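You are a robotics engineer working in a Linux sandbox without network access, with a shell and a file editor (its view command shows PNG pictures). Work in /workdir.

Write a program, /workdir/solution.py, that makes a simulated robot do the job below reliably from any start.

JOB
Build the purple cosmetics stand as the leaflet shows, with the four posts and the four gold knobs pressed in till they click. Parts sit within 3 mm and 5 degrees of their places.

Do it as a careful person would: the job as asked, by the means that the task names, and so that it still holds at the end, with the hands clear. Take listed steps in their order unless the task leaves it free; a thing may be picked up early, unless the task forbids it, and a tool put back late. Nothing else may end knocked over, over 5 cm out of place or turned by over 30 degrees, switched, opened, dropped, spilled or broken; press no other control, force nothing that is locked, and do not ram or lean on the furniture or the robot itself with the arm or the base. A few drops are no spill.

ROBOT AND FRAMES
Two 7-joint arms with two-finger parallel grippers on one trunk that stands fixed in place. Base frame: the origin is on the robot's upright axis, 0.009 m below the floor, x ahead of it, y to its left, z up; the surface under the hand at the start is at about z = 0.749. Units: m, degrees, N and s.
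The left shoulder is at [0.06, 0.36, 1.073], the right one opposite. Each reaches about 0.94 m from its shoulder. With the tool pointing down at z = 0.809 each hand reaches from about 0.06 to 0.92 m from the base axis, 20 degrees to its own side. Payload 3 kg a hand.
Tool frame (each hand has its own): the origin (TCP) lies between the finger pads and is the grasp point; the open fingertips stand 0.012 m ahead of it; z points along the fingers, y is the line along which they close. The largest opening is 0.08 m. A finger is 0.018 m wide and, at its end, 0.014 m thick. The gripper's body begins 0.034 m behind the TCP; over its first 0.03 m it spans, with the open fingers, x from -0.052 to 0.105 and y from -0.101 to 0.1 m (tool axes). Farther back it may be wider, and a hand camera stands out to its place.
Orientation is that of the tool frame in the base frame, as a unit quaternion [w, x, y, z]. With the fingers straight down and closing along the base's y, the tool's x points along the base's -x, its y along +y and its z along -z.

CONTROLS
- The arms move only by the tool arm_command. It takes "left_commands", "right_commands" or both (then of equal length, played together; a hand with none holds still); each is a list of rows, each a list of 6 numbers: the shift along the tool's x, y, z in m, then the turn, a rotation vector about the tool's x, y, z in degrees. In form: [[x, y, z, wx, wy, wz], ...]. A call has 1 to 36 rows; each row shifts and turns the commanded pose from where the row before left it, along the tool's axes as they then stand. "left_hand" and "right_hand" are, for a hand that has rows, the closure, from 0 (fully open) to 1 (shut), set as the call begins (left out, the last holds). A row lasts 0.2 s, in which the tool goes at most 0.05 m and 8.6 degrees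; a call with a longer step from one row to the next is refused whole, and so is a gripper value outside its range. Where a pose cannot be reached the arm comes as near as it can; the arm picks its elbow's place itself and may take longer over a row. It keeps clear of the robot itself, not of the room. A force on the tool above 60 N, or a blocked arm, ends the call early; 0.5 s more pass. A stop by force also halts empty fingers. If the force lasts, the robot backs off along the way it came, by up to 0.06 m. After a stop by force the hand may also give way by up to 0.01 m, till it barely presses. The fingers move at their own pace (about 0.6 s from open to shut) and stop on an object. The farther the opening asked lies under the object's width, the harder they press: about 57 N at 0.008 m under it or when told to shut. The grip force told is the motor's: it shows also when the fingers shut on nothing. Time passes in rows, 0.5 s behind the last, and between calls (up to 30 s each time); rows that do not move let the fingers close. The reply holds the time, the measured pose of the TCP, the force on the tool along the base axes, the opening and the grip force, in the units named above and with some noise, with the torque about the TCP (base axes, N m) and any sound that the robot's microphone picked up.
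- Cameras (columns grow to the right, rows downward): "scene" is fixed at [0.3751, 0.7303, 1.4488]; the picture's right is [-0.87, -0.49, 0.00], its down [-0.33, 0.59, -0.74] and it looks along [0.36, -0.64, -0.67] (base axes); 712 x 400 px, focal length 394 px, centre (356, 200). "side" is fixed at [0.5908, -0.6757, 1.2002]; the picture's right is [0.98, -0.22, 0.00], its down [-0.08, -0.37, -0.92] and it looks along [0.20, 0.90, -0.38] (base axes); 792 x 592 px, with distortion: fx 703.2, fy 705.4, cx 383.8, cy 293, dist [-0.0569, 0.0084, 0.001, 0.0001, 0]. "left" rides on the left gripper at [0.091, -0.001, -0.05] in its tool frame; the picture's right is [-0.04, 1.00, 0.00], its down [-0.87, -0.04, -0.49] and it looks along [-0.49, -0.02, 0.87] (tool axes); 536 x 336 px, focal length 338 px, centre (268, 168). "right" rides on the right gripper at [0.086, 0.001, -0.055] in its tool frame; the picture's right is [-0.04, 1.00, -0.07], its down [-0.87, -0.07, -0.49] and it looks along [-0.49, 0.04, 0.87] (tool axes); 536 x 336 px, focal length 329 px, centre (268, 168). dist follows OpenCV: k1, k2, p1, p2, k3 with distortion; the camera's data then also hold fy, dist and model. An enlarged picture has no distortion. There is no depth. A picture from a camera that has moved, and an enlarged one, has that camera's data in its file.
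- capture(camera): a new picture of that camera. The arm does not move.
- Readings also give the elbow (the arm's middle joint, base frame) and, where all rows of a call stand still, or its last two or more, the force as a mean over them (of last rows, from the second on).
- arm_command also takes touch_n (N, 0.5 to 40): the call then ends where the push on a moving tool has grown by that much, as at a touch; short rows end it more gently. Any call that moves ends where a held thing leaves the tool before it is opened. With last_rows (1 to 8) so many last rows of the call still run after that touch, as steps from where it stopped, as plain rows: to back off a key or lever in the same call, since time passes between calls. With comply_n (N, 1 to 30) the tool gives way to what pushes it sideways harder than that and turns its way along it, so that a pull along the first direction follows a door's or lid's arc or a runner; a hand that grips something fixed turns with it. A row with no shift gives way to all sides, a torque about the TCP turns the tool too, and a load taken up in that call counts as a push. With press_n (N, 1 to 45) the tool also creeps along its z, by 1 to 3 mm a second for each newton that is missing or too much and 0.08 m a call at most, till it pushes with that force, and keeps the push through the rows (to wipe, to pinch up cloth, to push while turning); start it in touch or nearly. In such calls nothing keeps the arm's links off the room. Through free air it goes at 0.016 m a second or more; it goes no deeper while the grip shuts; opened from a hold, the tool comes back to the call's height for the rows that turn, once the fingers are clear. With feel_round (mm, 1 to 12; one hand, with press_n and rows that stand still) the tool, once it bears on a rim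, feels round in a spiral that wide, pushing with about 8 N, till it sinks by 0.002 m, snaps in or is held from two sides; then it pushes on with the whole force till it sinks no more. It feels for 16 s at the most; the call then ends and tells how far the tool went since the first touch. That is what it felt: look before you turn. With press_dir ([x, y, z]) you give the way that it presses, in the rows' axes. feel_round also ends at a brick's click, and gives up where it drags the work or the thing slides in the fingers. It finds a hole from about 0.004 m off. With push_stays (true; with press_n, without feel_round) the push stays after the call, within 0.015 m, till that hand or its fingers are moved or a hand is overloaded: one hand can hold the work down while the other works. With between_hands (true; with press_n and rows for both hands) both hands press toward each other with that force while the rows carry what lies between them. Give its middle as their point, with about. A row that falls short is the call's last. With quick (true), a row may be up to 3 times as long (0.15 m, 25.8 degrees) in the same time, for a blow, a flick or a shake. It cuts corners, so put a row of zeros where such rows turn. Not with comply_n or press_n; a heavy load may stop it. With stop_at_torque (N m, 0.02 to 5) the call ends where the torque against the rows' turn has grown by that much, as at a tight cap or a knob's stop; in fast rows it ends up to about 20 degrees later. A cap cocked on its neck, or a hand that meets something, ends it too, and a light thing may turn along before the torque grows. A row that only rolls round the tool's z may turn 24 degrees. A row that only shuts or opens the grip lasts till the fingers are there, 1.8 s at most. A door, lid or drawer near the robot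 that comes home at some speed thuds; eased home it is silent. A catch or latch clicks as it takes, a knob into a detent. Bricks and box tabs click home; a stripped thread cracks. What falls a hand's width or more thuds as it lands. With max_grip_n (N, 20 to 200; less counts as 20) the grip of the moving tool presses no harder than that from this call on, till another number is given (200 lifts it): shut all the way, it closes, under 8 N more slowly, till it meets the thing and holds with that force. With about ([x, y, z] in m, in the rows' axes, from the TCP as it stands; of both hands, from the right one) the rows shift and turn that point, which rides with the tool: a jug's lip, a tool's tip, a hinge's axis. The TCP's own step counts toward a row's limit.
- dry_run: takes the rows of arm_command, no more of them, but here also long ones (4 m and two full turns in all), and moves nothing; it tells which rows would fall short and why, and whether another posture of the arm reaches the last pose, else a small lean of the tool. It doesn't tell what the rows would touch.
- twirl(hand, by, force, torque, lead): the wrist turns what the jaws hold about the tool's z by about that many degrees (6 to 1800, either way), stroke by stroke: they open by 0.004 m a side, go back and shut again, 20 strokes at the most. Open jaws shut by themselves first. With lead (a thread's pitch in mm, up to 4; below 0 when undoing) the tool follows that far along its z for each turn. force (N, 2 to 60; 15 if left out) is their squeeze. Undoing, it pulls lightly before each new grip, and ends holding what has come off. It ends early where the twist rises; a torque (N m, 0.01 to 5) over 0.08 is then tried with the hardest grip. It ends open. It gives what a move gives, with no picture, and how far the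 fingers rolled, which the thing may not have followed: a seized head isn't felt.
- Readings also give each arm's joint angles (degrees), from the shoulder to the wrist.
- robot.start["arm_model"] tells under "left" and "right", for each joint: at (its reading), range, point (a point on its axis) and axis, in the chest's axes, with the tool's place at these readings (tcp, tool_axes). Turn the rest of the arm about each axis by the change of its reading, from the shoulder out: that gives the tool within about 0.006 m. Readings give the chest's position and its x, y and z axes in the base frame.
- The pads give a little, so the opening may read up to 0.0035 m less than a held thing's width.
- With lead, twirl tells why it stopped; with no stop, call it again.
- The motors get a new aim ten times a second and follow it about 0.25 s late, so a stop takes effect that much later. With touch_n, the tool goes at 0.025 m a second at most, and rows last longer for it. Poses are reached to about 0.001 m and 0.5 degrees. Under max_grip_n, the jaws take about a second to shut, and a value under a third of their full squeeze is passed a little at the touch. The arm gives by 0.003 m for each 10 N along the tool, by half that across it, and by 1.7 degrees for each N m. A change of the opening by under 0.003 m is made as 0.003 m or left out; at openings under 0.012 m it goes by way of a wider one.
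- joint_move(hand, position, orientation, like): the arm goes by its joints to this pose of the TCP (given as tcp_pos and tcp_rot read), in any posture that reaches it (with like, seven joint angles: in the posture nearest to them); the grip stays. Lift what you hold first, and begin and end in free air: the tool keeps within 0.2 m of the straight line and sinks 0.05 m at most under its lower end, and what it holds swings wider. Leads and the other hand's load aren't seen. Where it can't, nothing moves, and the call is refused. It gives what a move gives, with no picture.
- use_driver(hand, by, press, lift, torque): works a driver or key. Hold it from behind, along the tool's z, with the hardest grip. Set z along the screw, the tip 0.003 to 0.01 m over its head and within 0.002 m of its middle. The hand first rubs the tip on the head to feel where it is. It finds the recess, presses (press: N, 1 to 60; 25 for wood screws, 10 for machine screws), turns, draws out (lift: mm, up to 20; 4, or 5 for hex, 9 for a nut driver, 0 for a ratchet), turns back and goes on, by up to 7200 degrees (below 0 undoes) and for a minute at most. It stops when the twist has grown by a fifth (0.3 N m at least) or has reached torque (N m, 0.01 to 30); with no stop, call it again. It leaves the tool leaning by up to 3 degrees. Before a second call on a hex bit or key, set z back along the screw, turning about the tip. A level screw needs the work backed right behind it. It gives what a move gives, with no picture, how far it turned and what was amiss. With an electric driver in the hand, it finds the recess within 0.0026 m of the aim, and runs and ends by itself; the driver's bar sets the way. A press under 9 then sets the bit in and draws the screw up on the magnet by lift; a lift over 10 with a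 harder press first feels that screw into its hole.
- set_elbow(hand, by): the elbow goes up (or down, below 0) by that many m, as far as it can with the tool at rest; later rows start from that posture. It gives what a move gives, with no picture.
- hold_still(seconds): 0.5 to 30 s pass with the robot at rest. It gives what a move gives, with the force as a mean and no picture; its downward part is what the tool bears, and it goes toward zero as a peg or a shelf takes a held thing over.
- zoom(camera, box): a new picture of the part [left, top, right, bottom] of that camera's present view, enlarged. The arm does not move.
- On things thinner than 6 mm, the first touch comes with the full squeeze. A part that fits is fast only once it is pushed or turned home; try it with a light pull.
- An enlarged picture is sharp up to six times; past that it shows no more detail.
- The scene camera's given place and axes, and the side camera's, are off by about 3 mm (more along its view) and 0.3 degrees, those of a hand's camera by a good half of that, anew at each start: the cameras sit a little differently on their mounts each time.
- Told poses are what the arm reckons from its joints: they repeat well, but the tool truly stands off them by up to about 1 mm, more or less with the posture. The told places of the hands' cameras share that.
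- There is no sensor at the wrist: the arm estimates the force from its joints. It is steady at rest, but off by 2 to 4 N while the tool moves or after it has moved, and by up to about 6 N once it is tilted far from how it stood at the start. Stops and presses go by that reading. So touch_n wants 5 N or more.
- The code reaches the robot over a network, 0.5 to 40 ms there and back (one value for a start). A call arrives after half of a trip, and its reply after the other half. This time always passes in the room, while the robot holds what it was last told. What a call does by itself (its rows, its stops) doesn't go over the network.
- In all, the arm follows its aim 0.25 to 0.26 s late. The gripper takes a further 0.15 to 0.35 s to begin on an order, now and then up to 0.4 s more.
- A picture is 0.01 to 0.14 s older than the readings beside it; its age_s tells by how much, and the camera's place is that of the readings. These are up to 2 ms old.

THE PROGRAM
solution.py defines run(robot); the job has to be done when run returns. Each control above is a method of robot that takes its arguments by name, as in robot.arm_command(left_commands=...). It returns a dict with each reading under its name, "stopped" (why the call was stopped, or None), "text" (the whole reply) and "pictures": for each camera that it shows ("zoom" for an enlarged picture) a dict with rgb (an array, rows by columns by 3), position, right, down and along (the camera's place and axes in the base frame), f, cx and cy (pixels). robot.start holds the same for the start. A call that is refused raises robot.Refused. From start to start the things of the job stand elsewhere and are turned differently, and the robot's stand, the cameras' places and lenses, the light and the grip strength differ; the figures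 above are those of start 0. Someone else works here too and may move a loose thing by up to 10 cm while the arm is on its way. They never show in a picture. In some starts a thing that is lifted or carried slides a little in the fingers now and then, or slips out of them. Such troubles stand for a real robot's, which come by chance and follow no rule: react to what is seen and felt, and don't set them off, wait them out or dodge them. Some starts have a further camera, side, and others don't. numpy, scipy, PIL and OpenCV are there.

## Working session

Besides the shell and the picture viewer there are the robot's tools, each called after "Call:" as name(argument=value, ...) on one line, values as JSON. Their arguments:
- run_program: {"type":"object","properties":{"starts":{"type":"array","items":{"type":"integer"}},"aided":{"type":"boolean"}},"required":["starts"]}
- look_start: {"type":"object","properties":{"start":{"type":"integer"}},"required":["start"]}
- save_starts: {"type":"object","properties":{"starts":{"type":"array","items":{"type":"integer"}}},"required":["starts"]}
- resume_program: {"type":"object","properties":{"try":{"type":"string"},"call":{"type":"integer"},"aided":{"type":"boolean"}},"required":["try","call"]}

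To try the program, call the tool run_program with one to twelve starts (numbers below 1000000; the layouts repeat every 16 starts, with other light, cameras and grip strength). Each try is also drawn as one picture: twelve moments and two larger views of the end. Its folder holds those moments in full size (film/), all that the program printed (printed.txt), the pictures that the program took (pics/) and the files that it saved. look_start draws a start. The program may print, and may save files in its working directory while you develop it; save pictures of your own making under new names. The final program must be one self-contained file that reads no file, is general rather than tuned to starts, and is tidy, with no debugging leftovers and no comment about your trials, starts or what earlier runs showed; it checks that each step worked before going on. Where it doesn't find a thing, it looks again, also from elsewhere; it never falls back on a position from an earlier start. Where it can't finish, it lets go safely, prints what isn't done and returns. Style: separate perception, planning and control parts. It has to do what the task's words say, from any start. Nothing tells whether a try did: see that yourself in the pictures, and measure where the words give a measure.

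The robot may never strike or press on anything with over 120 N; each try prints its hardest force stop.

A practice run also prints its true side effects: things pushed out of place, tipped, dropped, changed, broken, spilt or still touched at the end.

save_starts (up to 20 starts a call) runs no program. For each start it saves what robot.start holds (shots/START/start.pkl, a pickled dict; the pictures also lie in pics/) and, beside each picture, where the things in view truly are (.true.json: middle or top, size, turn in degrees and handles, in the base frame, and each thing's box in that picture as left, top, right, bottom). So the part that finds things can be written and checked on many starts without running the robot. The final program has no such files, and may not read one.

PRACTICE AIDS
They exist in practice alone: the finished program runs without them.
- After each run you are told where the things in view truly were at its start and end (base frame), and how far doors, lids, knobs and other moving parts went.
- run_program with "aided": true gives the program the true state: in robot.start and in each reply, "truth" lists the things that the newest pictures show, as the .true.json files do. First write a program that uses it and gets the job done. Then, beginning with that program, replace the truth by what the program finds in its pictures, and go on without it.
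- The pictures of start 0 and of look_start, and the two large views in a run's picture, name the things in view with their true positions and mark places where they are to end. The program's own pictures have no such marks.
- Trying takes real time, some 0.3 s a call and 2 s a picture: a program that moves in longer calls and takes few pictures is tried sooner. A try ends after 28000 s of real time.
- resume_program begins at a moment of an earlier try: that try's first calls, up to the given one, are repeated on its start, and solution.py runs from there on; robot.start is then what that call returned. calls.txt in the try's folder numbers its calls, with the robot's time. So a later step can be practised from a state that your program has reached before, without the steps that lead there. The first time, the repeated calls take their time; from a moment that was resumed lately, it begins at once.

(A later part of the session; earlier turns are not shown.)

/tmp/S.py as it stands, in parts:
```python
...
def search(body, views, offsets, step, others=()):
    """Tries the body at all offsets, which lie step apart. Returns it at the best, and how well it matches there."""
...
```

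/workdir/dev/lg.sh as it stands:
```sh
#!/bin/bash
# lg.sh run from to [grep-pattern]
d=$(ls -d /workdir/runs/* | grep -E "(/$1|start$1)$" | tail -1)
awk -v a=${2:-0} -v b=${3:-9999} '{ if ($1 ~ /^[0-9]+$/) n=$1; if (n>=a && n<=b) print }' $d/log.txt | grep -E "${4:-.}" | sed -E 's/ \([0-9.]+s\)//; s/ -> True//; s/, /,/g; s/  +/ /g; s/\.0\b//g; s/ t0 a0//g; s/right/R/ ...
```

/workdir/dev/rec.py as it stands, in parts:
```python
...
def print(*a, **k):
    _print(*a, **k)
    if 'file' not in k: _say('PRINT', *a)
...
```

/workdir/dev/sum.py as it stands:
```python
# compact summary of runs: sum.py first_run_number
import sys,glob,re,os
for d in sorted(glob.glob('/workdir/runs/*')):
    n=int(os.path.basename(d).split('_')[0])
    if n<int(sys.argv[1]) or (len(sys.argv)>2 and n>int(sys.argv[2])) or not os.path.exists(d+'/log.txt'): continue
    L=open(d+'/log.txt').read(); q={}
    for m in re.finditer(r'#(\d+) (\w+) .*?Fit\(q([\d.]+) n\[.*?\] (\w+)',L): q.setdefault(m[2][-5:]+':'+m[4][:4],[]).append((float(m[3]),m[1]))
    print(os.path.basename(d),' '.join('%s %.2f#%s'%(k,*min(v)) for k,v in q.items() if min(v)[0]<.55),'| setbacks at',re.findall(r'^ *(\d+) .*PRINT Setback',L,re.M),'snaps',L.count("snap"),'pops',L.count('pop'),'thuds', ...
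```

```bash
cd /workdir; cat > dev/slips.py <<'E'
import re,glob,os,collections,sys
T=collections.defaultdict(lambda:[0,0]); 
for d in sorted(glob.glob('/workdir/runs/0*')):
    if os.path.basename(d)<'026' or not os.path.exists(d+'/log.txt'): continue
    L=open(d+'/log.txt').read().split('\n'); cur=None
    sc=re.search(r'scale ([\d.]+)','\n'.join(L)); sc=float(sc.group(1)) if sc else 1
    for l in L:
        m=re.search(r'^ *(\d+) +([\d.]+) +fetch Transfer\(c[\d.]+ \w+ (\w+).* t([\d.]+) .*hold(\[[^]]*\]) pitch(\d+)',l)
        if m: cur=dict(n=m.group(1),part=m.group(3),hold=m.group(5).replace('.0','')+'p'+m.group(6),g=[],lying=float(m.group(4))>30); continue
        if not cur: continue
        m=re.search(r'^ *\d+ +([\d.]+) .*arm_command.* w ([\d.]+) ([\d.]+)',l)
        if m and len(cur['g'])<2:
            cur['g'].append((float(m.group(1)),float(m.group(2)),float(m.group(3))))
            if len(cur['g'])==2: T[cur['part'],cur['hold']][0]+=1
        if 'TEST DROP' in l: cur=None
        elif 'slipped' in l and len(cur['g'])==2:
            T[cur['part'],cur['hold']][1]+=1; t=float(l.split()[1])
            print(os.path.basename(d),cur['n'],cur['part'],cur['hold'],'w/scale %.1f F%d'%(cur['g'][1][1]*1000/sc,cur['g'][1][2]),'after %.1fs'%(t-cur['g'][1][0])); cur=None
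for k,v in sorted(T.items()): print(k,v,end='; ')
E
python dev/slips.py
```

```text
026_start4 98 post [0, 0, 118.5]p0 w/scale 10.7 F28 after 1.5s
026_start4 230 post [0, 0, 118.5]p15 w/scale 10.7 F28 after 10.9s
026_start6 207 post [0, 0, 127.2]p15 w/scale 11.0 F42 after 10.5s
027_start13 195 top [-24.7, -57.5, 23]p8 w/scale 3.3 F24 after 1.4s
027_start15 96 post [0, 0, 122.1]p0 w/scale 10.7 F62 after 1.5s
027_start9 309 knob [0, 0, 16]p15 w/scale 20.9 F56 after 10.5s
029_start11 203 post [0, 0, 121.2]p15 w/scale 10.7 F26 after 1.6s
029_start12 504 knob [0, 0, 16]p15 w/scale 21.0 F55 after 1.5s
030_start128 306 post [0, 0, 120.2]p30 w/scale 10.9 F37 after 1.7s
030_start128 329 post [0, 0, 120.2]p30 w/scale 10.9 F38 after 1.7s
030_start128 565 knob [0, 0, 18]p30 w/scale 20.9 F37 after 11.8s
034_start193 146 post [0, 0, 127.1]p30 w/scale 11.0 F47 after 1.8s
034_start289 215 top [0, 0, 23]p0 w/scale 4.0 F52 after 1.5s
035_start1602 57 post [0, 0, 117.7]p0 w/scale 11.0 F49 after 1.9s
035_start1602 249 top [0, 0, 23]p15 w/scale 3.6 F50 after 1.5s
035_start1607 126 post [0, 0, 124.6]p0 w/scale 10.9 F52 after 1.6s
036_start1601 288 knob [-8.5, 0, 16]p60 w/scale 20.7 F25 after 3.8s
036_start1601 550 knob [3, 6, 12.3]p90 w/scale 23.5 F25 after 3.8s
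036_start1610 137 post [0, 0, 120.8]p0 w/scale 10.8 F52 after 4.6s
036_start1610 402 knob [6, 0, 18]p45 w/scale 20.3 F55 after 10.3s
036_start1615 271 knob [0, 0, 16]p15 w/scale 20.8 F57 after 13.2s
('bottom', '[0, 0, 23]p0') [16, 0]; ('bottom', '[0, 0, 23]p15') [3, 0]; ('bottom', '[0, 0, 23]p8') [4, 0]; ('knob', '[-3, 0, 16]p15') [4, 0]; ('knob', '[-3, 0, 18]p30') [2, 0]; ('knob', '[-3, 6, 11.6]p90') [1, 0]; ('knob', '[-6, 0, 10]p120') [2, 0]; ('knob', '[-6, 0, 16]p15') [7, 0]; ('knob', '[-6, 0, 16]p60') [7, 0]; ('knob', '[-6, 0, 18]p45') [4, 0]; ('knob', '[-6, 0, 18]p60') [2, 0]; ('knob', '[-6, 0, 3]p120') [1, 0]; ('knob', '[-6, 0, 3]p60') [1, 0]; ('knob', '[-8.5, 0, 10]p105') [1, 0]; ('knob', '[-8.5, 0, 13]p45') [1, 0]; ('knob', '[-8.5, 0, 16]p60') [1, 1]; ('knob', '[-8.5, 0, 18]p60') [1, 0]; ('knob', '[-8.5, 0, 3]p60') [1, 0]; ('knob', '[0, -4, 12.3]p90') [1, 0]; ('knob', '[0, 0, 16]p0') [48, 0]; ('knob', '[0, 0, 16]p15') [96, 3]; ('knob', '[0, 0, 18]p15') [2, 0]; ('knob', '[0, 0, 18]p30') [12, 1]; ('knob', '[0, 4, 11.8]p90') [1, 0]; ('knob', '[0, 4, 12.3]p90') [1, 0]; ('knob', '[3, -6, 12]p90') [1, 0]; ('knob', '[3, 0, 18]p45') [1, 0]; ('knob', '[3, 6, 12.3]p90') [1, 1]; ('knob', '[6, 0, 16]p60') [1, 0]; ('knob', '[6, 0, 18]p45') [4, 1]; ('knob', '[6, 0, 3]p150') [1, 0]; ('knob', '[8.5, 0, 18]p30') [1, 0]; ('post', '[-6, 0, 124.7]p60') [1, 0]; ('post', '[-8.5, 0, 124.7]p30') [1, 0]; ('post', '[-8.5, 0, 124.7]p90') [1, 0]; ('post', '[-8.5, 0, 80.1]p60') [1, 0]; ('post', '[0, 0, 117.7]p0') [3, 1]; ('post', '[0, 0, 117.7]p15') [1, 0]; ('post', '[0, 0, 117.7]p30') [1, 0]; ('post', '[0, 0, 117.8]p0') [5, 0]; ('post', '[0, 0, 117.8]p15') [3, 0]; ('post', '[0, 0, 117.8]p30') [1, 0]; ('post', '[0, 0, 118.5]p0') [5, 1]; ('post', '[0, 0, 118.5]p15') [5, 1]; ('post', '[0, 0, 119.8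]p0') [1, 0]; ('post', '[0, 0, 119.8]p15') [1, 0]; ('post', '[0, 0, 119.8]p30') [2, 0]; ('post', '[0, 0, 120.1]p0') [1, 0]; ('post', '[0, 0, 120.1]p15') [1, 0]; ('post', '[0, 0, 120.1]p30') [2, 0]; ('post', '[0, 0, 120.2]p0') [1, 0]; ('post', '[0, 0, 120.2]p15') [1, 0]; ('post', '[0, 0, 120.2]p30') [4, 2]; ('post', '[0, 0, 120.6]p0') [3, 0]; ('post', '[0, 0, 120.6]p15') [1, 0]; ('post', '[0, 0, 120.7]p0') [5, 0]; ('post', '[0, 0, 120.7]p15') [1, 0]; ('post', '[0, 0, 120.8]p0') [3, 1]; ('post', '[0, 0, 120.8]p15') [1, 0]; ('post', '[0, 0, 121.2]p0') [5, 0]; ('post', '[0, 0, 121.2]p15') [5, 1]; ('post', '[0, 0, 121.3]p0') [2, 0]; ('post', '[0, 0, 121.3]p15') [2, 0]; ('post', '[0, 0, 122.1]p0') [5, 1]; ('post', '[0, 0, 122.6]p0') [4, 0]; ('post', '[0, 0, 124.1]p0') [3, 0]; ('post', '[0, 0, 124.1]p15') [1, 0]; ('post', '[0, 0, 124.2]p0') [3, 0]; ('post', '[0, 0, 124.2]p15') [1, 0]; ('post', '[0, 0, 124.5]p0') [5, 0]; ('post', '[0, 0, 124.5]p15') [1, 0]; ('post', '[0, 0, 124.5]p30') [2, 0]; ('post', '[0, 0, 124.6]p0') [6, 1]; ('post', '[0, 0, 124.6]p15') [2, 0]; ('post', '[0, 0, 124.7]p0') [9, 0]; ('post', '[0, 0, 124.7]p15') [3, 0]; ('post', '[0, 0, 126.9]p0') [4, 0]; ('post', '[0, 0, 127.1]p0') [6, 0]; ('post', '[0, 0, 127.1]p15') [3, 0]; ('post', '[0, 0, 127.1]p30') [5, 1]; ('post', '[0, 0, 127.2]p0') [6, 0]; ('post', '[0, 0, 127.2]p15') [6, 1]; ('post', '[0, 0, 127.2]p30') [1, 0]; ('post', '[0, 0, 127.3]p0') [18, 0]; ('post', '[0, 0, 127.3]p15') [3, 0]; ('post', '[0, 0, 127.3]p30') [3, 0]; ('post', '[0, 0, 127.4]p0') [4, 0]; ('post', '[0, 0, 127.4]p15') [3, 0]; ('post', '[0, 0, 127.4]p30') [1, 0]; ('post', '[0, 0, 127.5]p0') [6, 0]; ('post', '[0, 0, 127.5]p15') [3, 0]; ('post', '[0, 0, 127.5]p30') [3, 0]; ('post', '[0, 0, 127.8]p0') [3, 0]; ('post', '[0, 0, 127.8]p15') [1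, 0]; ('post', '[0, 0, 127.9]p0') [11, 0]; ('post', '[0, 0, 127.9]p15') [3, 0]; ('post', '[0, 0, 127]p30') [1, 0]; ('post', '[0, 0, 128.5]p0') [3, 0]; ('post', '[0, 0, 128.5]p15') [1, 0]; ('post', '[0, 0, 128.6]p0') [3, 0]; ('post', '[0, 0, 128.6]p15') [1, 0]; ('post', '[6, 0, 127.3]p15') [1, 0]; ('top', '[-24.6, -57.4, 23]p8') [1, 0]; ('top', '[-24.7, -57.5, 23]p8') [1, 1]; ('top', '[0, 0, 23]p0') [26, 1]; ('top', '[0, 0, 23]p15') [7, 1]; ('top', '[0, 0, 23]p23') [2, 0]; ('top', '[0, 0, 23]p30') [1, 0]; ('top', '[0, 0, 23]p8') [9, 0]; ('top', '[22.4, -52.4, 23]p0') [1, 0]; ('top', '[24.7, 57.5, 23]p15') [1, 0]; 
```

```bash
cd /workdir; W=200 dev/lg.sh 036_start1614 0 9999 | grep -B16 -A16 "pop" | grep -v travel | cut -c1-200; echo; W=200 dev/lg.sh 036_start1610 0 9999 | grep -B14 -A8 "feel_for" | grep -v travel | cut -c1-200
```

```text
 468 812.7 insert R P[805.8,-143.5,929.5] l14.8 y63.1 5
 471 817.3 lower R P[805.8,-143.5,929.5] l14.8 y63.1 -> 0.0013
 471 817.3 press R 50 0.9275
 472 818.4 . arm_command R [0.806,-0.1434,0.9308] F [0,0.01,5.51] w 0.0211 33.6 
 473 819.5 . arm_command R [0.8064,-0.1434,0.9307] F [-2.06,-0.74,11.45] w 0.0211 32.9 
 474 820.6 . arm_command R [0.8064,-0.1436,0.9307] F [-0.4,-0.46,14.01] w 0.0211 33.7 
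 475 821.7 . arm_command R [0.8064,-0.1436,0.9306] F [-1.95,-0.5,17.87] w 0.0213 33.8 
 476 822.8 . arm_command R [0.8065,-0.1436,0.9306] F [-1.67,-1.25,22.41] w 0.0213 34.6 
 477 823.9 . arm_command R [0.807,-0.1435,0.9307] F [-3.14,-1.08,26.7] w 0.0213 33.5 
 478 825 . arm_command R [0.8065,-0.1436,0.9302] F [-0.85,-0.44,29.61] w 0.0213 34.1 
 479 826.1 . arm_command R [0.8065,-0.1435,0.9278] F [-0.95,-0.55,32.65] w 0.0213 33.9 
 480 827.2 . arm_command R [0.8064,-0.1435,0.9278] F [-0.24,-1.36,36.94] w 0.0213 33.9 
 481 828.4 . arm_command R [0.8065,-0.1435,0.9278] F [0.33,-0.62,40.93] w 0.0213 34.2 
 482 829.5 . arm_command R [0.8064,-0.1434,0.9277] F [0.58,-0.55,44.25] w 0.0213 33.8 
 483 830.6 . arm_command R [0.8064,-0.1434,0.9277] F [0.45,-1.05,47.41] w 0.0213 33.8 
 484 831.7 . arm_command R [0.8065,-0.1435,0.9271] F [-1.54,-1.29,49.46] w 0.0213 34.1 {'heard': 'snap'}
 485 833.2 . arm_command R [0.8064,-0.1433,0.9282] F [-0.5,-0.4,5.9] w 0.0213 34.2 {'heard': 'pop'}
 487 836.3 check_seat R 5
 489 836.3 #94 track top shelf@[716.6,-81.5,896.8] t0 a-65.8 -> Fit(q0.88 n[81,120] top shelf@[716.7,-81.8,897.2] t0 a-65.5)
 489 836.3 #95 refine Fit(q0.74 n[169,161] knob@[805.8,-143.5,926.3] t0.4 a79.4) off [-0.4 0.1 1.2] scale 0.9975
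 489 836.3 press_home 5
 496 846.3 lower R P[806.2,-143.7,948.7] l0 y60 -> 0.0028
 496 846.3 press R 50 0.9437
 497 847.4 . arm_command R [0.807,-0.1441,0.9515] F [-1.1,-1.71,7.86] w 0 26.3 
 498 848.5 . arm_command R [0.8068,-0.1441,0.9514] F [0.09,-0.76,11.99] w 0 26 
 499 849.6 . arm_command R [0.8069,-0.1441,0.9514] F [-1.58,-0.71,15.65] w 0 26.1 
 500 850.8 . arm_command R [0.8071,-0.144,0.9513] F [-3.14,-0.41,18.89] w 0 25.9 
 501 851.9 . arm_command R [0.8071,-0.1442,0.9512] F [-1.94,-0.16,21.78] w 0 25.7 
 502 853 . arm_command R [0.8071,-0.1441,0.9512] F [-2.25,-0.8,26.27] w 0 26.1 
 503 854.1 . arm_command R [0.8073,-0.1432,0.9508] F [-2.25,-0.57,30.29] w 0 25.9 
 504 855.2 . arm_command R [0.8068,-0.1441,0.9499] F [-1.6,0.9,34.46] w 0 25.9 {'heard': 'snap'}
 505 856.5 . arm_command R [0.8067,-0.1441,0.9502] F [-1.3,0,3.9] w 0 26 

 73 205.2 line_up R
 76 212.1 #14 track bottom shelf@[669,-19.8,764.2] t0 a167.8 -> Fit(q0.70 n[142,586] bottom shelf@[668.2,-18.9,764.3] t0 a167.8)
 76 212.1 #15 fit_in_hand post@[592.3,53.1,907.5] t0.3 a-74 P[592.7,52.4,956.9] l0.3 y85.2 -> Fit(q0.86 n[174,128] post@[592.5,53.3,907.3] t0.6 a-97.4)
 78 217.2 lower R P[591.4,52.5,914.3] l0.4 y85.2 -> 0.0007
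 80 217.2 #16 track bottom shelf@[668.2,-18.9,764.2] t0 a167.8 -> Fit(q0.72 n[85,173] bottom shelf@[667.6,-18.5,764.3] t0 a167.8)
 80 217.2 #17 fit_in_hand post@[590.7,52.6,865.4] t0.1 a129.3 P[590.9,52.3,915] l0.4 y85.2 -> Fit(q0.89 n[184,124] post@[590.3,52.5,865.3] t0.3 a96.3)
 80 217.2 -> P[591.2,52.8,885.4] l0.1 y85.2
 80 217.2 insert R P[591.2,52.8,885.4] l0.1 y85.2 3
 85 223.9 . arm_command R [0.592,0.0533,0.8989] F [0.1,2,-1.7] w 0.0104 52.6 {'stopped': 'stopped in row 9 (R hand): the force on the tool changed by as muc'}
 85 223.9 lower R P[591.2,52.8,885.4] l0.1 y85.2 -> 0.0135
 89 228.1 . arm_command R [0.5921,0.0537,0.8982] F [0.1,-0.4,-1.7] w 0.0104 52.2 {'stopped': 'stopped in row 4 (R hand): the force on the tool changed by as muc'}
 89 228.1 lower R P[591.2,52.8,885.4] l0.1 y85.2 -> 0.0128
 90 245.8 . arm_command R [0.5935,0.0591,0.8865] F [-0.2,0.6,6.5] w 0.0104 52.5 {'the R tool went since the first touch': [0.0012,0.0053,-0.0001]}
 90 245.8 feel_for_hole R -> None
 90 245.8 press R 50 0.8834
 91 246.9 . arm_command R [0.5941,0.059,0.8864] F [-2.6,0.84,11.57] w 0.0104 52 
 92 248.1 . arm_command R [0.5948,0.0597,0.8863] F [-3.14,-0.24,16.6] w 0.0104 51.5 
 93 249.2 . arm_command R [0.5942,0.0592,0.886] F [0.11,1.02,21.98] w 0.0104 51.2 
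 94 250.3 . arm_command R [0.5943,0.0591,0.8859] F [-1.07,0.56,26.15] w 0.0104 51.8 
 95 251.5 . arm_command R [0.5936,0.06,0.8853] F [-1.68,-1.32,29.09] w 0.0104 52 {'heard': 'snap'}
 96 252.6 . arm_command R [0.5942,0.0595,0.8853] F [0.3,-0.2,5.9] w 0.0104 51.5 
 98 255.9 check_seat R 3
```

Call:
run_program(starts=[3200,3201,3202,3203,3204,3205,3206,3207,3208,3209,3210,3211])

```text
start 3200: the program ran to its end; ended at 1170 s after 586 calls; force stops 0; side effects: none; picture: runs/037_start3200/film.png
truly, at the start (base frame, m): bottom shelf middle [0.747, 0.085, 0.778], turned 98.0 degrees; top shelf middle [0.662, 0.362, 0.776], turned 146.0 degrees; stand post middle [0.767, -0.038, 0.833], turned 163.0 degrees; stand post middle [0.843, -0.051, 0.833], turned 30.0 degrees; stand post middle [0.784, -0.105, 0.833], turned -14.0 degrees; stand post middle [0.856, -0.091, 0.833], turned 120.0 degrees; post knob middle [0.775, -0.161, 0.774], turned 152.0 degrees; post knob middle [0.898, -0.19, 0.76], turned -170.0 degrees; post knob middle [0.604, 0.097, 0.774], turned -69.0 degrees; post knob middle [0.663, -0.014, 0.774], turned 154.0 degrees; stand board middle [0.748, 0.092, 0.761], turned -83.0 degrees
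truly, at the end (base frame, m): bottom shelf middle [0.669, 0.085, 0.778], turned 99.0 degrees; top shelf middle [0.67, 0.085, 0.895], turned -81.0 degrees; stand post middle [0.603, 0.167, 0.849], turned -168.0 degrees; stand post middle [0.709, 0.182, 0.849], turned 28.0 degrees; stand post middle [0.63, -0.012, 0.849], turned -3.0 degrees; stand post middle [0.736, 0.004, 0.849], turned 155.0 degrees; post knob middle [0.736, 0.004, 0.922], turned 138.0 degrees; post knob middle [0.709, 0.182, 0.922], turned 124.0 degrees; post knob middle [0.63, -0.012, 0.922], turned -61.0 degrees; post knob middle [0.603, 0.167, 0.922], turned -153.0 degrees
The stand is built.

start 3201: the program ran to its end; ended at 1137 s after 560 calls; force stops 0; side effects: none; picture: runs/037_start3201/film.png
truly, at the start (base frame, m): bottom shelf middle [0.727, 0.003, 0.781], turned 174.0 degrees; top shelf middle [0.737, 0.257, 0.781], turned -153.0 degrees; stand post middle [0.787, -0.109, 0.84], turned -15.0 degrees; stand post middle [0.83, -0.108, 0.84], turned 179.0 degrees; stand post middle [0.791, -0.18, 0.84], turned -59.0 degrees; stand post middle [0.861, -0.192, 0.84], turned -56.0 degrees; post knob middle [0.603, 0.113, 0.777], turned 137.0 degrees; post knob middle [0.913, -0.263, 0.762], turned -60.0 degrees; post knob middle [0.783, -0.28, 0.762], turned -26.0 degrees; post knob middle [0.625, -0.213, 0.777], turned -77.0 degrees; stand board middle [0.756, 0.034, 0.763], turned -84.0 degrees
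truly, at the end (base frame, m): bottom shelf middle [0.729, 0.004, 0.781], turned 173.0 degrees; top shelf middle [0.729, 0.004, 0.906], turned 173.0 degrees; stand post middle [0.64, 0.072, 0.857], turned 27.0 degrees; stand post middle [0.818, -0.064, 0.857], turned -173.0 degrees; stand post middle [0.627, -0.042, 0.857], turned -47.0 degrees; stand post middle [0.832, 0.05, 0.857], turned -87.0 degrees; post knob middle [0.832, 0.05, 0.935], turned -147.0 degrees; post knob middle [0.627, -0.042, 0.935], turned -125.0 degrees; post knob middle [0.818, -0.064, 0.935], turned -160.0 degrees; post knob middle [0.64, 0.072, 0.935], turned -129.0 degrees
Setback: the left hand did not get where it was sent.
The stand is built.

start 3202: the program ran to its end; ended at 894 s after 486 calls; force stops 0; side effects: none; picture: runs/037_start3202/film.png
truly, at the start (base frame, m): bottom shelf middle [0.76, -0.05, 0.765], turned -8.0 degrees; top shelf middle [0.757, 0.195, 0.765], turned 51.0 degrees; stand post middle [0.757, -0.204, 0.82], turned 166.0 degrees; stand post middle [0.809, -0.189, 0.82], turned -76.0 degrees; stand post middle [0.731, -0.276, 0.82], turned 26.0 degrees; stand post middle [0.82, -0.245, 0.82], turned 165.0 degrees; post knob middle [0.624, -0.166, 0.762], turned 52.0 degrees; post knob middle [0.621, -0.219, 0.762], turned 42.0 degrees; post knob middle [0.6, -0.019, 0.749], turned 93.0 degrees; post knob middle [0.629, -0.318, 0.749], turned -35.0 degrees; stand board middle [0.765, -0.054, 0.75], turned -93.0 degrees
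truly, at the end (base frame, m): bottom shelf middle [0.758, -0.046, 0.765], turned -7.0 degrees; top shelf middle [0.758, -0.046, 0.88], turned -7.0 degrees; stand post middle [0.664, -0.087, 0.835], turned 171.0 degrees; stand post middle [0.84, -0.109, 0.835], turned -114.0 degrees; stand post middle [0.677, 0.017, 0.835], turned 46.0 degrees; stand post middle [0.852, -0.005, 0.835], turned 132.0 degrees; post knob middle [0.677, 0.017, 0.907], turned 134.0 degrees; post knob middle [0.84, -0.109, 0.907], turned -74.0 degrees; post knob middle [0.852, -0.005, 0.907], turned 108.0 degrees; post knob middle [0.664, -0.087, 0.907], turned -57.0 degrees
Setback: the left hand did not get hold of the knob.
The stand is built.

start 3203: the program ran to its end; ended at 1188 s after 568 calls; force stops 0; side effects: none; picture: runs/037_start3203/film.png
truly, at the start (base frame, m): bottom shelf middle [0.625, 0.167, 0.771], turned 23.0 degrees; top shelf middle [0.722, 0.376, 0.771], turned -177.0 degrees; stand post middle [0.723, -0.046, 0.831], turned 177.0 degrees; stand post middle [0.819, -0.059, 0.831], turned -32.0 degrees; stand post middle [0.757, -0.115, 0.831], turned 63.0 degrees; stand post middle [0.824, -0.09, 0.831], turned -61.0 degrees; post knob middle [0.588, 0.038, 0.767], turned 98.0 degrees; post knob middle [0.845, -0.244, 0.753], turned -137.0 degrees; post knob middle [0.662, 0.016, 0.767], turned -91.0 degrees; post knob middle [0.689, -0.259, 0.753], turned -152.0 degrees; stand board middle [0.735, 0.12, 0.754], turned -84.0 degrees
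truly, at the end (base frame, m): bottom shelf middle [0.649, 0.109, 0.771], turned 92.0 degrees; top shelf middle [0.649, 0.109, 0.897], turned -88.0 degrees; stand post middle [0.595, 0.01, 0.847], turned -174.0 degrees; stand post middle [0.703, 0.208, 0.847], turned -46.0 degrees; stand post middle [0.71, 0.015, 0.847], turned 70.0 degrees; stand post middle [0.588, 0.203, 0.847], turned -39.0 degrees; post knob middle [0.588, 0.203, 0.926], turned 100.0 degrees; post knob middle [0.703, 0.208, 0.926], turned -67.0 degrees; post knob middle [0.595, 0.01, 0.926], turned 2.0 degrees; post knob middle [0.71, 0.015, 0.926], turned -127.0 degrees
Setback: the left hand met something on its way to the top shelf.
The stand is built.

start 3204: the program ran to its end; ended at 907 s after 456 calls; force stops 0; side effects: none; picture: runs/037_start3204/film.png
truly, at the start (base frame, m): bottom shelf middle [0.631, 0.05, 0.776], turned -160.0 degrees; top shelf middle [0.706, 0.328, 0.776], turned 98.0 degrees; stand post middle [0.735, -0.073, 0.831], turned 63.0 degrees; stand post middle [0.831, -0.07, 0.831], turned 91.0 degrees; stand post middle [0.743, -0.132, 0.831], turned 139.0 degrees; stand post middle [0.822, -0.157, 0.831], turned -78.0 degrees; post knob middle [0.513, 0.178, 0.758], turned -85.0 degrees; post knob middle [0.673, -0.235, 0.759], turned -33.0 degrees; post knob middle [0.871, -0.255, 0.759], turned -111.0 degrees; post knob middle [0.641, -0.171, 0.772], turned -163.0 degrees; stand board middle [0.743, 0.074, 0.76], turned -85.0 degrees; stand leaflet middle [1.057, 0.053, 0.881], turned -83.0 degrees
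truly, at the end (base frame, m): bottom shelf middle [0.67, 0.061, 0.776], turned 98.0 degrees; top shelf middle [0.67, 0.061, 0.891], turned 98.0 degrees; stand post middle [0.605, 0.142, 0.846], turned 106.0 degrees; stand post middle [0.71, 0.156, 0.846], turned 115.0 degrees; stand post middle [0.63, -0.034, 0.846], turned 155.0 degrees; stand post middle [0.735, -0.019, 0.846], turned -52.0 degrees; post knob middle [0.71, 0.156, 0.918], turned -138.0 degrees; post knob middle [0.605, 0.142, 0.918], turned -3.0 degrees; post knob middle [0.735, -0.019, 0.918], turned -50.0 degrees; post knob middle [0.63, -0.034, 0.918], turned -148.0 degrees
The stand is built.

start 3205: the program ran to its end; ended at 738 s after 396 calls; force stops 0; side effects: none; picture: runs/037_start3205/film.png
truly, at the start (base frame, m): bottom shelf middle [0.748, -0.117, 0.776], turned 83.0 degrees; top shelf middle [0.789, 0.087, 0.776], turned -179.0 degrees; stand post middle [0.752, -0.263, 0.836], turned 80.0 degrees; stand post middle [0.809, -0.285, 0.836], turned -77.0 degrees; stand post middle [0.739, -0.357, 0.836], turned 9.0 degrees; stand post middle [0.824, -0.366, 0.836], turned -34.0 degrees; post knob middle [0.661, -0.268, 0.772], turned 49.0 degrees; post knob middle [0.784, -0.372, 0.772], turned 135.0 degrees; post knob middle [0.703, -0.291, 0.772], turned -45.0 degrees; post knob middle [0.595, -0.3, 0.772], turned -165.0 degrees
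truly, at the end (base frame, m): bottom shelf middle [0.749, -0.115, 0.776], turned 83.0 degrees; top shelf middle [0.748, -0.116, 0.902], turned -97.0 degrees; stand post middle [0.703, -0.012, 0.853], turned 132.0 degrees; stand post middle [0.794, -0.218, 0.853], turned -73.0 degrees; stand post middle [0.68, -0.205, 0.853], turned 27.0 degrees; stand post middle [0.817, -0.026, 0.853], turned -55.0 degrees; post knob middle [0.703, -0.012, 0.932], turned 20.0 degrees; post knob middle [0.817, -0.026, 0.932], turned -13.0 degrees; post knob middle [0.794, -0.218, 0.932], turned -74.0 degrees; post knob middle [0.68, -0.205, 0.932], turned -143.0 degrees
The stand is built.

start 3206: the program ran to its end; ended at 1003 s after 502 calls; force stops 0; side effects: none; picture: runs/037_start3206/film.png
truly, at the start (base frame, m): bottom shelf middle [0.779, -0.005, 0.765], turned -92.0 degrees; top shelf middle [0.756, 0.225, 0.765], turned 20.0 degrees; stand post middle [0.771, -0.189, 0.825], turned -22.0 degrees; stand post middle [0.86, -0.206, 0.825], turned 152.0 degrees; stand post middle [0.761, -0.239, 0.825], turned -146.0 degrees; stand post middle [0.831, -0.25, 0.825], turned -59.0 degrees; post knob middle [0.678, -0.255, 0.761], turned 114.0 degrees; post knob middle [0.614, -0.12, 0.761], turned 75.0 degrees; post knob middle [0.598, -0.007, 0.761], turned 114.0 degrees; post knob middle [0.624, -0.305, 0.761], turned -62.0 degrees; stand board middle [0.764, -0.024, 0.748], turned -88.0 degrees
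truly, at the end (base frame, m): bottom shelf middle [0.716, -0.04, 0.765], turned -62.0 degrees; top shelf middle [0.716, -0.04, 0.891], turned -62.0 degrees; stand post middle [0.71, -0.152, 0.841], turned -13.0 degrees; stand post middle [0.721, 0.072, 0.841], turned 135.0 degrees; stand post middle [0.62, 0.019, 0.841], turned -116.0 degrees; stand post middle [0.812, -0.098, 0.841], turned -49.0 degrees; post knob middle [0.812, -0.098, 0.92], turned 37.0 degrees; post knob middle [0.71, -0.152, 0.92], turned 103.0 degrees; post knob middle [0.721, 0.072, 0.92], turned 131.0 degrees; post knob middle [0.62, 0.019, 0.92], turned -100.0 degrees
Setback: the post does not go onto its seat.
Setback: the knob does not look seated.
Setback: the knob does not look seated.
The stand is built.

start 3207: the program ran to its end; ended at 932 s after 470 calls; force stops 0; side effects: none; picture: runs/037_start3207/film.png
truly, at the start (base frame, m): bottom shelf middle [0.707, -0.26, 0.771], turned -30.0 degrees; top shelf middle [0.792, -0.035, 0.771], turned 146.0 degrees; stand post middle [0.669, -0.411, 0.829], turned 144.0 degrees; stand post middle [0.742, -0.388, 0.829], turned -13.0 degrees; stand post middle [0.667, -0.452, 0.829], turned 175.0 degrees; stand post middle [0.726, -0.459, 0.829], turned 116.0 degrees; post knob middle [0.577, -0.166, 0.767], turned -112.0 degrees; post knob middle [0.554, -0.538, 0.753], turned -12.0 degrees; post knob middle [0.663, -0.58, 0.753], turned 180.0 degrees; post knob middle [0.627, -0.482, 0.767], turned 27.0 degrees; stand board middle [0.72, -0.228, 0.754], turned -103.0 degrees
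truly, at the end (base frame, m): bottom shelf middle [0.708, -0.26, 0.771], turned -29.0 degrees; top shelf middle [0.708, -0.26, 0.894], turned 151.0 degrees; stand post middle [0.763, -0.355, 0.846], turned 139.0 degrees; stand post middle [0.598, -0.264, 0.846], turned 28.0 degrees; stand post middle [0.652, -0.166, 0.846], turned -160.0 degrees; stand post middle [0.817, -0.256, 0.846], turned 87.0 degrees; post knob middle [0.652, -0.166, 0.922], turned -172.0 degrees; post knob middle [0.763, -0.355, 0.922], turned 37.0 degrees; post knob middle [0.817, -0.256, 0.922], turned -149.0 degrees; post knob middle [0.598, -0.264, 0.922], turned 50.0 degrees
Setback: the post slipped out of the right hand.
Setback: the top shelf slipped out of the right hand.
Setback: the knob does not look seated.
The stand is built.

start 3208: the program ran to its end; ended at 925 s after 482 calls; force stops 0; side effects: none; picture: runs/037_start3208/film.png
truly, at the start (base frame, m): bottom shelf middle [0.767, 0.058, 0.767], turned 50.0 degrees; top shelf middle [0.779, 0.305, 0.767], turned 29.0 degrees; stand post middle [0.788, -0.101, 0.825], turned 58.0 degrees; stand post middle [0.868, -0.095, 0.825], turned -106.0 degrees; stand post middle [0.794, -0.171, 0.825], turned 67.0 degrees; stand post middle [0.881, -0.189, 0.825], turned 156.0 degrees; post knob middle [0.639, -0.176, 0.763], turned 110.0 degrees; post knob middle [0.731, -0.203, 0.763], turned -40.0 degrees; post knob middle [0.798, -0.233, 0.749], turned -70.0 degrees; post knob middle [0.754, -0.259, 0.749], turned -165.0 degrees; stand board middle [0.776, 0.058, 0.75], turned -86.0 degrees
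truly, at the end (base frame, m): bottom shelf middle [0.694, 0.028, 0.767], turned 100.0 degrees; top shelf middle [0.694, 0.028, 0.889], turned 100.0 degrees; stand post middle [0.655, -0.075, 0.841], turned 59.0 degrees; stand post middle [0.732, 0.131, 0.841], turned -96.0 degrees; stand post middle [0.621, 0.111, 0.841], turned 96.0 degrees; stand post middle [0.766, -0.054, 0.841], turned -145.0 degrees; post knob middle [0.655, -0.075, 0.918], turned 150.0 degrees; post knob middle [0.621, 0.111, 0.918], turned -20.0 degrees; post knob middle [0.732, 0.131, 0.918], turned -127.0 degrees; post knob middle [0.766, -0.054, 0.918], turned -162.0 degrees
Setback: the bottom shelf slipped out of the left hand.
The stand is built.

start 3209: the program ran to its end; ended at 1105 s after 462 calls; force stops 0; side effects: none; picture: runs/037_start3209/film.png
truly, at the start (base frame, m): bottom shelf middle [0.621, -0.102, 0.775], turned -4.0 degrees; top shelf middle [0.662, 0.211, 0.775], turned 143.0 degrees; stand post middle [0.692, -0.24, 0.836], turned 58.0 degrees; stand post middle [0.8, -0.235, 0.836], turned -25.0 degrees; stand post middle [0.695, -0.32, 0.836], turned -125.0 degrees; stand post middle [0.797, -0.308, 0.836], turned -89.0 degrees; post knob middle [0.632, -0.343, 0.771], turned 78.0 degrees; post knob middle [0.547, -0.216, 0.771], turned -129.0 degrees; post knob middle [0.586, -0.25, 0.771], turned 50.0 degrees; post knob middle [0.824, -0.326, 0.771], turned 162.0 degrees; stand board middle [0.724, -0.065, 0.758], turned -92.0 degrees
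truly, at the end (base frame, m): bottom shelf middle [0.671, -0.081, 0.775], turned -5.0 degrees; top shelf middle [0.671, -0.081, 0.902], turned 175.0 degrees; stand post middle [0.762, -0.148, 0.852], turned 70.0 degrees; stand post middle [0.773, -0.033, 0.852], turned -28.0 degrees; stand post middle [0.579, -0.014, 0.852], turned -92.0 degrees; stand post middle [0.568, -0.13, 0.852], turned -74.0 degrees; post knob middle [0.579, -0.014, 0.932], turned 57.0 degrees; post knob middle [0.762, -0.148, 0.932], turned -179.0 degrees; post knob middle [0.75, -0.055, 0.902], turned -38.0 degrees; post knob middle [0.568, -0.13, 0.932], turned -109.0 degrees
Setback: the bottom shelf slipped out of the left hand.
Setback: the knob slipped out of the right hand.
Setback: no hand can take a knob as it lies.
Setback: no hand can take a knob as it lies.
Setback: no hand can take a knob as it lies.
Setback: no hand can take a knob as it lies.
Setback: no hand can take a knob as it lies.
Setback: no hand can take a knob as it lies.
Setback: no hand can take a knob as it lies.
Setback: no hand can take a knob as it lies.
Setback: no hand can take a knob as it lies.
Setback: no hand can take a knob as it lies.
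Not done; still to be put on and pressed home: 1 x knob.

start 3210: the program ran to its end; ended at 1047 s after 480 calls; force stops 0; side effects: none; picture: runs/037_start3210/film.png
truly, at the start (base frame, m): bottom shelf middle [0.667, -0.019, 0.764], turned -12.0 degrees; top shelf middle [0.672, 0.219, 0.764], turned -170.0 degrees; stand post middle [0.702, -0.125, 0.82], turned 98.0 degrees; stand post middle [0.799, -0.127, 0.82], turned 43.0 degrees; stand post middle [0.746, -0.188, 0.82], turned 61.0 degrees; stand post middle [0.786, -0.187, 0.82], turned 138.0 degrees; post knob middle [0.659, -0.22, 0.76], turned -94.0 degrees; post knob middle [0.907, -0.262, 0.746], turned -129.0 degrees; post knob middle [0.627, -0.145, 0.76], turned 108.0 degrees; post knob middle [0.691, -0.241, 0.76], turned -65.0 degrees; stand board middle [0.707, 0.019, 0.747], turned -84.0 degrees
truly, at the end (base frame, m): bottom shelf middle [0.667, -0.019, 0.764], turned -12.0 degrees; top shelf middle [0.667, -0.02, 0.881], turned 168.0 degrees; stand post middle [0.59, 0.053, 0.835], turned 118.0 degrees; stand post middle [0.767, 0.015, 0.835], turned 1.0 degrees; stand post middle [0.745, -0.091, 0.835], turned 96.0 degrees; stand post middle [0.568, -0.053, 0.835], turned 156.0 degrees; post knob middle [0.745, -0.091, 0.908], turned -151.0 degrees; post knob middle [0.89, -0.062, 0.745], turned 173.0 degrees; post knob middle [0.59, 0.053, 0.908], turned 125.0 degrees; post knob middle [0.568, -0.053, 0.908], turned -40.0 degrees
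Setback: the top shelf is not where it was.
Setback: the knob slipped out of the right hand.
Setback: no hand can take a knob as it lies.
Setback: no hand can take a knob as it lies.
Setback: no hand can take a knob as it lies.
Setback: no hand can take a knob as it lies.
Setback: no hand can take a knob as it lies.
Setback: no hand can take a knob as it lies.
Setback: no hand can take a knob as it lies.
Setback: no hand can take a knob as it lies.
Setback: no hand can take a knob as it lies.
Not done; still to be put on and pressed home: 1 x knob.

start 3211: the program ran to its end; ended at 787 s after 424 calls; force stops 0; side effects: none; picture: runs/037_start3211/film.png
truly, at the start (base frame, m): bottom shelf middle [0.784, -0.051, 0.761], turned -135.0 degrees; top shelf middle [0.753, 0.211, 0.761], turned 47.0 degrees; stand post middle [0.759, -0.187, 0.817], turned 77.0 degrees; stand post middle [0.859, -0.195, 0.817], turned -126.0 degrees; stand post middle [0.761, -0.277, 0.817], turned 60.0 degrees; stand post middle [0.854, -0.264, 0.817], turned -64.0 degrees; post knob middle [0.611, -0.233, 0.757], turned -154.0 degrees; post knob middle [0.891, -0.267, 0.757], turned -71.0 degrees; post knob middle [0.628, -0.068, 0.757], turned 153.0 degrees; post knob middle [0.707, -0.352, 0.744], turned 87.0 degrees; stand board middle [0.771, -0.054, 0.745], turned -93.0 degrees
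truly, at the end (base frame, m): bottom shelf middle [0.707, -0.047, 0.761], turned 95.0 degrees; top shelf middle [0.707, -0.047, 0.879], turned 95.0 degrees; stand post middle [0.769, -0.133, 0.833], turned 80.0 degrees; stand post middle [0.661, -0.142, 0.833], turned -44.0 degrees; stand post middle [0.645, 0.039, 0.833], turned 90.0 degrees; stand post middle [0.754, 0.049, 0.833], turned -46.0 degrees; post knob middle [0.769, -0.133, 0.907], turned 144.0 degrees; post knob middle [0.754, 0.049, 0.907], turned -28.0 degrees; post knob middle [0.645, 0.039, 0.907], turned -157.0 degrees; post knob middle [0.661, -0.142, 0.907], turned 84.0 degrees
The stand is built.
```

```bash
cd /workdir; python dev/sum.py 37; for r in 3209 3210; do W=200 dev/lg.sh 037_start$r 330 9999 | grep -B7 -A32 "knob slipped" | grep -v -E 'joint_move|track board' | cut -c1-200 | head -34; echo; done; ls runs/037_start3209/film | tail -3
```

```text
037_start3200  | setbacks at [] snaps 8 pops 0 thuds 0 feel 0 tip 3 setdown 3 cpu ['220']
037_start3201 track:bott 0.54#49 _hand:knob 0.54#104 | setbacks at ['261'] snaps 8 pops 0 thuds 0 feel 0 tip 3 setdown 2 cpu ['289']
037_start3202  | setbacks at ['301'] snaps 8 pops 0 thuds 0 feel 1 tip 1 setdown 0 cpu ['120']
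037_start3203  | setbacks at ['368'] snaps 8 pops 0 thuds 0 feel 0 tip 3 setdown 3 cpu ['258']
037_start3204 _hand:knob 0.52#90 | setbacks at [] snaps 8 pops 0 thuds 0 feel 1 tip 0 setdown 2 cpu ['240']
037_start3205 track:bott 0.47#47 _hand:knob 0.50#64 | setbacks at [] snaps 8 pops 0 thuds 0 feel 0 tip 0 setdown 0 cpu ['96']
037_start3206 track:top 0.51#102 efine:knob 0.39#99 | setbacks at ['185', '453', '488'] snaps 8 pops 0 thuds 0 feel 1 tip 1 setdown 1 cpu ['148']
037_start3207 osely:knob 0.30#83 track:top 0.47#73 _hand:knob 0.47#74 | setbacks at ['132', '229', '357'] snaps 8 pops 0 thuds 0 feel 1 tip 0 setdown 0 cpu ['165']
037_start3208  | setbacks at ['62'] snaps 8 pops 0 thuds 0 feel 0 tip 1 setdown 1 cpu ['139']
037_start3209  | setbacks at ['73', '300', '389', '400', '407', '414', '421', '428', '434', '440', '447', '454'] snaps 7 pops 0 thuds 0 feel 0 tip 0 setdown 0 cpu ['338']
037_start3210 osely:knob 0.29#87 track:top 0.24#45 | setbacks at ['210', '387', '417', '425', '433', '440', '447', '454', '461', '468', '476'] snaps 7 pops 0 thuds 1 feel 0 tip 0 setdown 0 cpu ['229']
037_start3211  | setbacks at [] snaps 8 pops 0 thuds 0 feel 0 tip 1 setdown 1 cpu ['116']

 377 724.4 #82 track knob@[907.2,-262.3,746.9] -> Fit(q0.86 n[252] knob@[908,-262.1,746.9] t0 a-139.9)
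 378 726.4 travel R P[905,-267.2,753.4] l45 y-120
 383 736.3 lower R P[905,-267.2,753.4] l45 y-120 -> -0.0001
 384 738.2 . arm_command R [0.9049,-0.2673,0.7535] F [-2.54,0.49,-2.72] w 0.0202 21.3 
 385 739.4 . arm_command R [0.9049,-0.2673,0.7535] F [-2.52,0.49,-2.81] w 0.0199 41.8 
 386 741 deliver R
 387 748.3 . arm_command R [0.8497,-0.1606,0.9496] F [-1.4,-0.8,-4.1] w 0 30.8 {'stopped': 'stopped in row 31 (R hand): the held thing L the tool; the comm','heard': 'thud'}
 387 748.3 PRINT Setback: the knob slipped out of the R hand.
 388 749.6 survey 
 390 756.5 travel R P[515.1,15.9,1247.7] l7.5 y1.1
 393 761.8 travel L P[582.3,335.7,1134.5] l6.7 y-41.3
 396 768.9 travel L P[316.3,13.2,1097.1] l33.8 y-1.6
 399 777 travel R P[619.8,-416.3,1097.5] l20.3 y61.2
 400 777 #83 find_stand -> Scene(bottom shelf@[667.1,-20.3,764.2] t0 a167.5 seated[0,1,2,3,4,5,6,8] home[0,1,2,3,4,5,6,8]
 )
 400 777 #85 likely_knobs board@[706.8,18.7,742.1] t0 a-84.6 -> [764,-41,883] [887,-61,747]
 400 777 inspect knob@[763.8,-40.6,883.3] t0 a6.2
 401 784.5 travel R P[748.6,-143.9,1091.7] l20.3 y81.2
 403 790.8 travel R P[715,-26,1110.7] l7.5 y-18.9
 404 790.8 #86 fit_closely knob@[763.8,-40.6,883.3] t0 a6.2 board@[706.8,18.7,742.1] t0 a-84.6 -> Fit(q0.55 n[39,67] knob@[745.8,-60.8,868.2] t114.2 a167.8)
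 406 804 travel L P[716.1,197.4,1249.9] l20 y-81.4
 408 811.7 travel R P[793,-189.4,1060.3] l34 y101.3
 409 811.7 #87 fit_closely knob@[763.8,-40.6,883.3] t0 a6.2 board@[706.8,18.7,742.1] t0 a-84.6 -> Fit(q0.29 n[50,192,126,98] knob@[743.8,-66.9,875] t152.7 a173.7)
 409 811.7 inspect knob@[886.8,-61.3,746.9]
 410 820.1 travel R P[803.7,-211.1,1029.6] l20.3 y61.2
 412 823.8 travel R P[726.9,-122.7,1029.6] l20.3 y21.2
 413 823.8 #88 fit_closely knob@[886.8,-61.3,746.9] board@[706.8,18.7,742.1] t0 a-84.6 -> Fit(q0.50 n[260,270] knob@[889.9,-57.8,746.7] t112.1 a75.3)
 414 829.1 travel L P[760.6,146.1,1113.5] l20 y-61.4
 416 833.7 travel R P[860,-230.5,1029.6] l20.3 y81.2
 417 833.7 #89 fit_closely knob@[886.8,-61.3,746.9] board@[706.8,18.7,742.1] t0 a-84.6 -> Fit(q0.77 n[216,213,186,235] knob@[889.6,-63,746.4] t89.8 a-96.6)
 417 833.7 -> knob@[889.6,-63,746.4] t89.8 a-96.6
 417 833.7 #90 plan_transfer knob@[889.6,-63,746.4] t89.8 a-96.6 -> None
 417 833.7 #92 plan_transfer knob@[889.6,-63,746.4] t89.8 a-96.6 -> None
 417 833.7 #91 plan_relay knob@[889.6,-63,746.4] t89.8 a-96.6 -> None

09_886s.png
10_984s.png
11_1105s.png
```

```bash
cd /workdir; python - <<'E'
import cv2,numpy as np
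a=[cv2.imread('runs/037_start%d/film.png'%n)[600:1000,:640] for n in (3209,3210)]
cv2.imwrite('/tmp/m.png',np.hstack(a))
E
```

```text
(no output)
```

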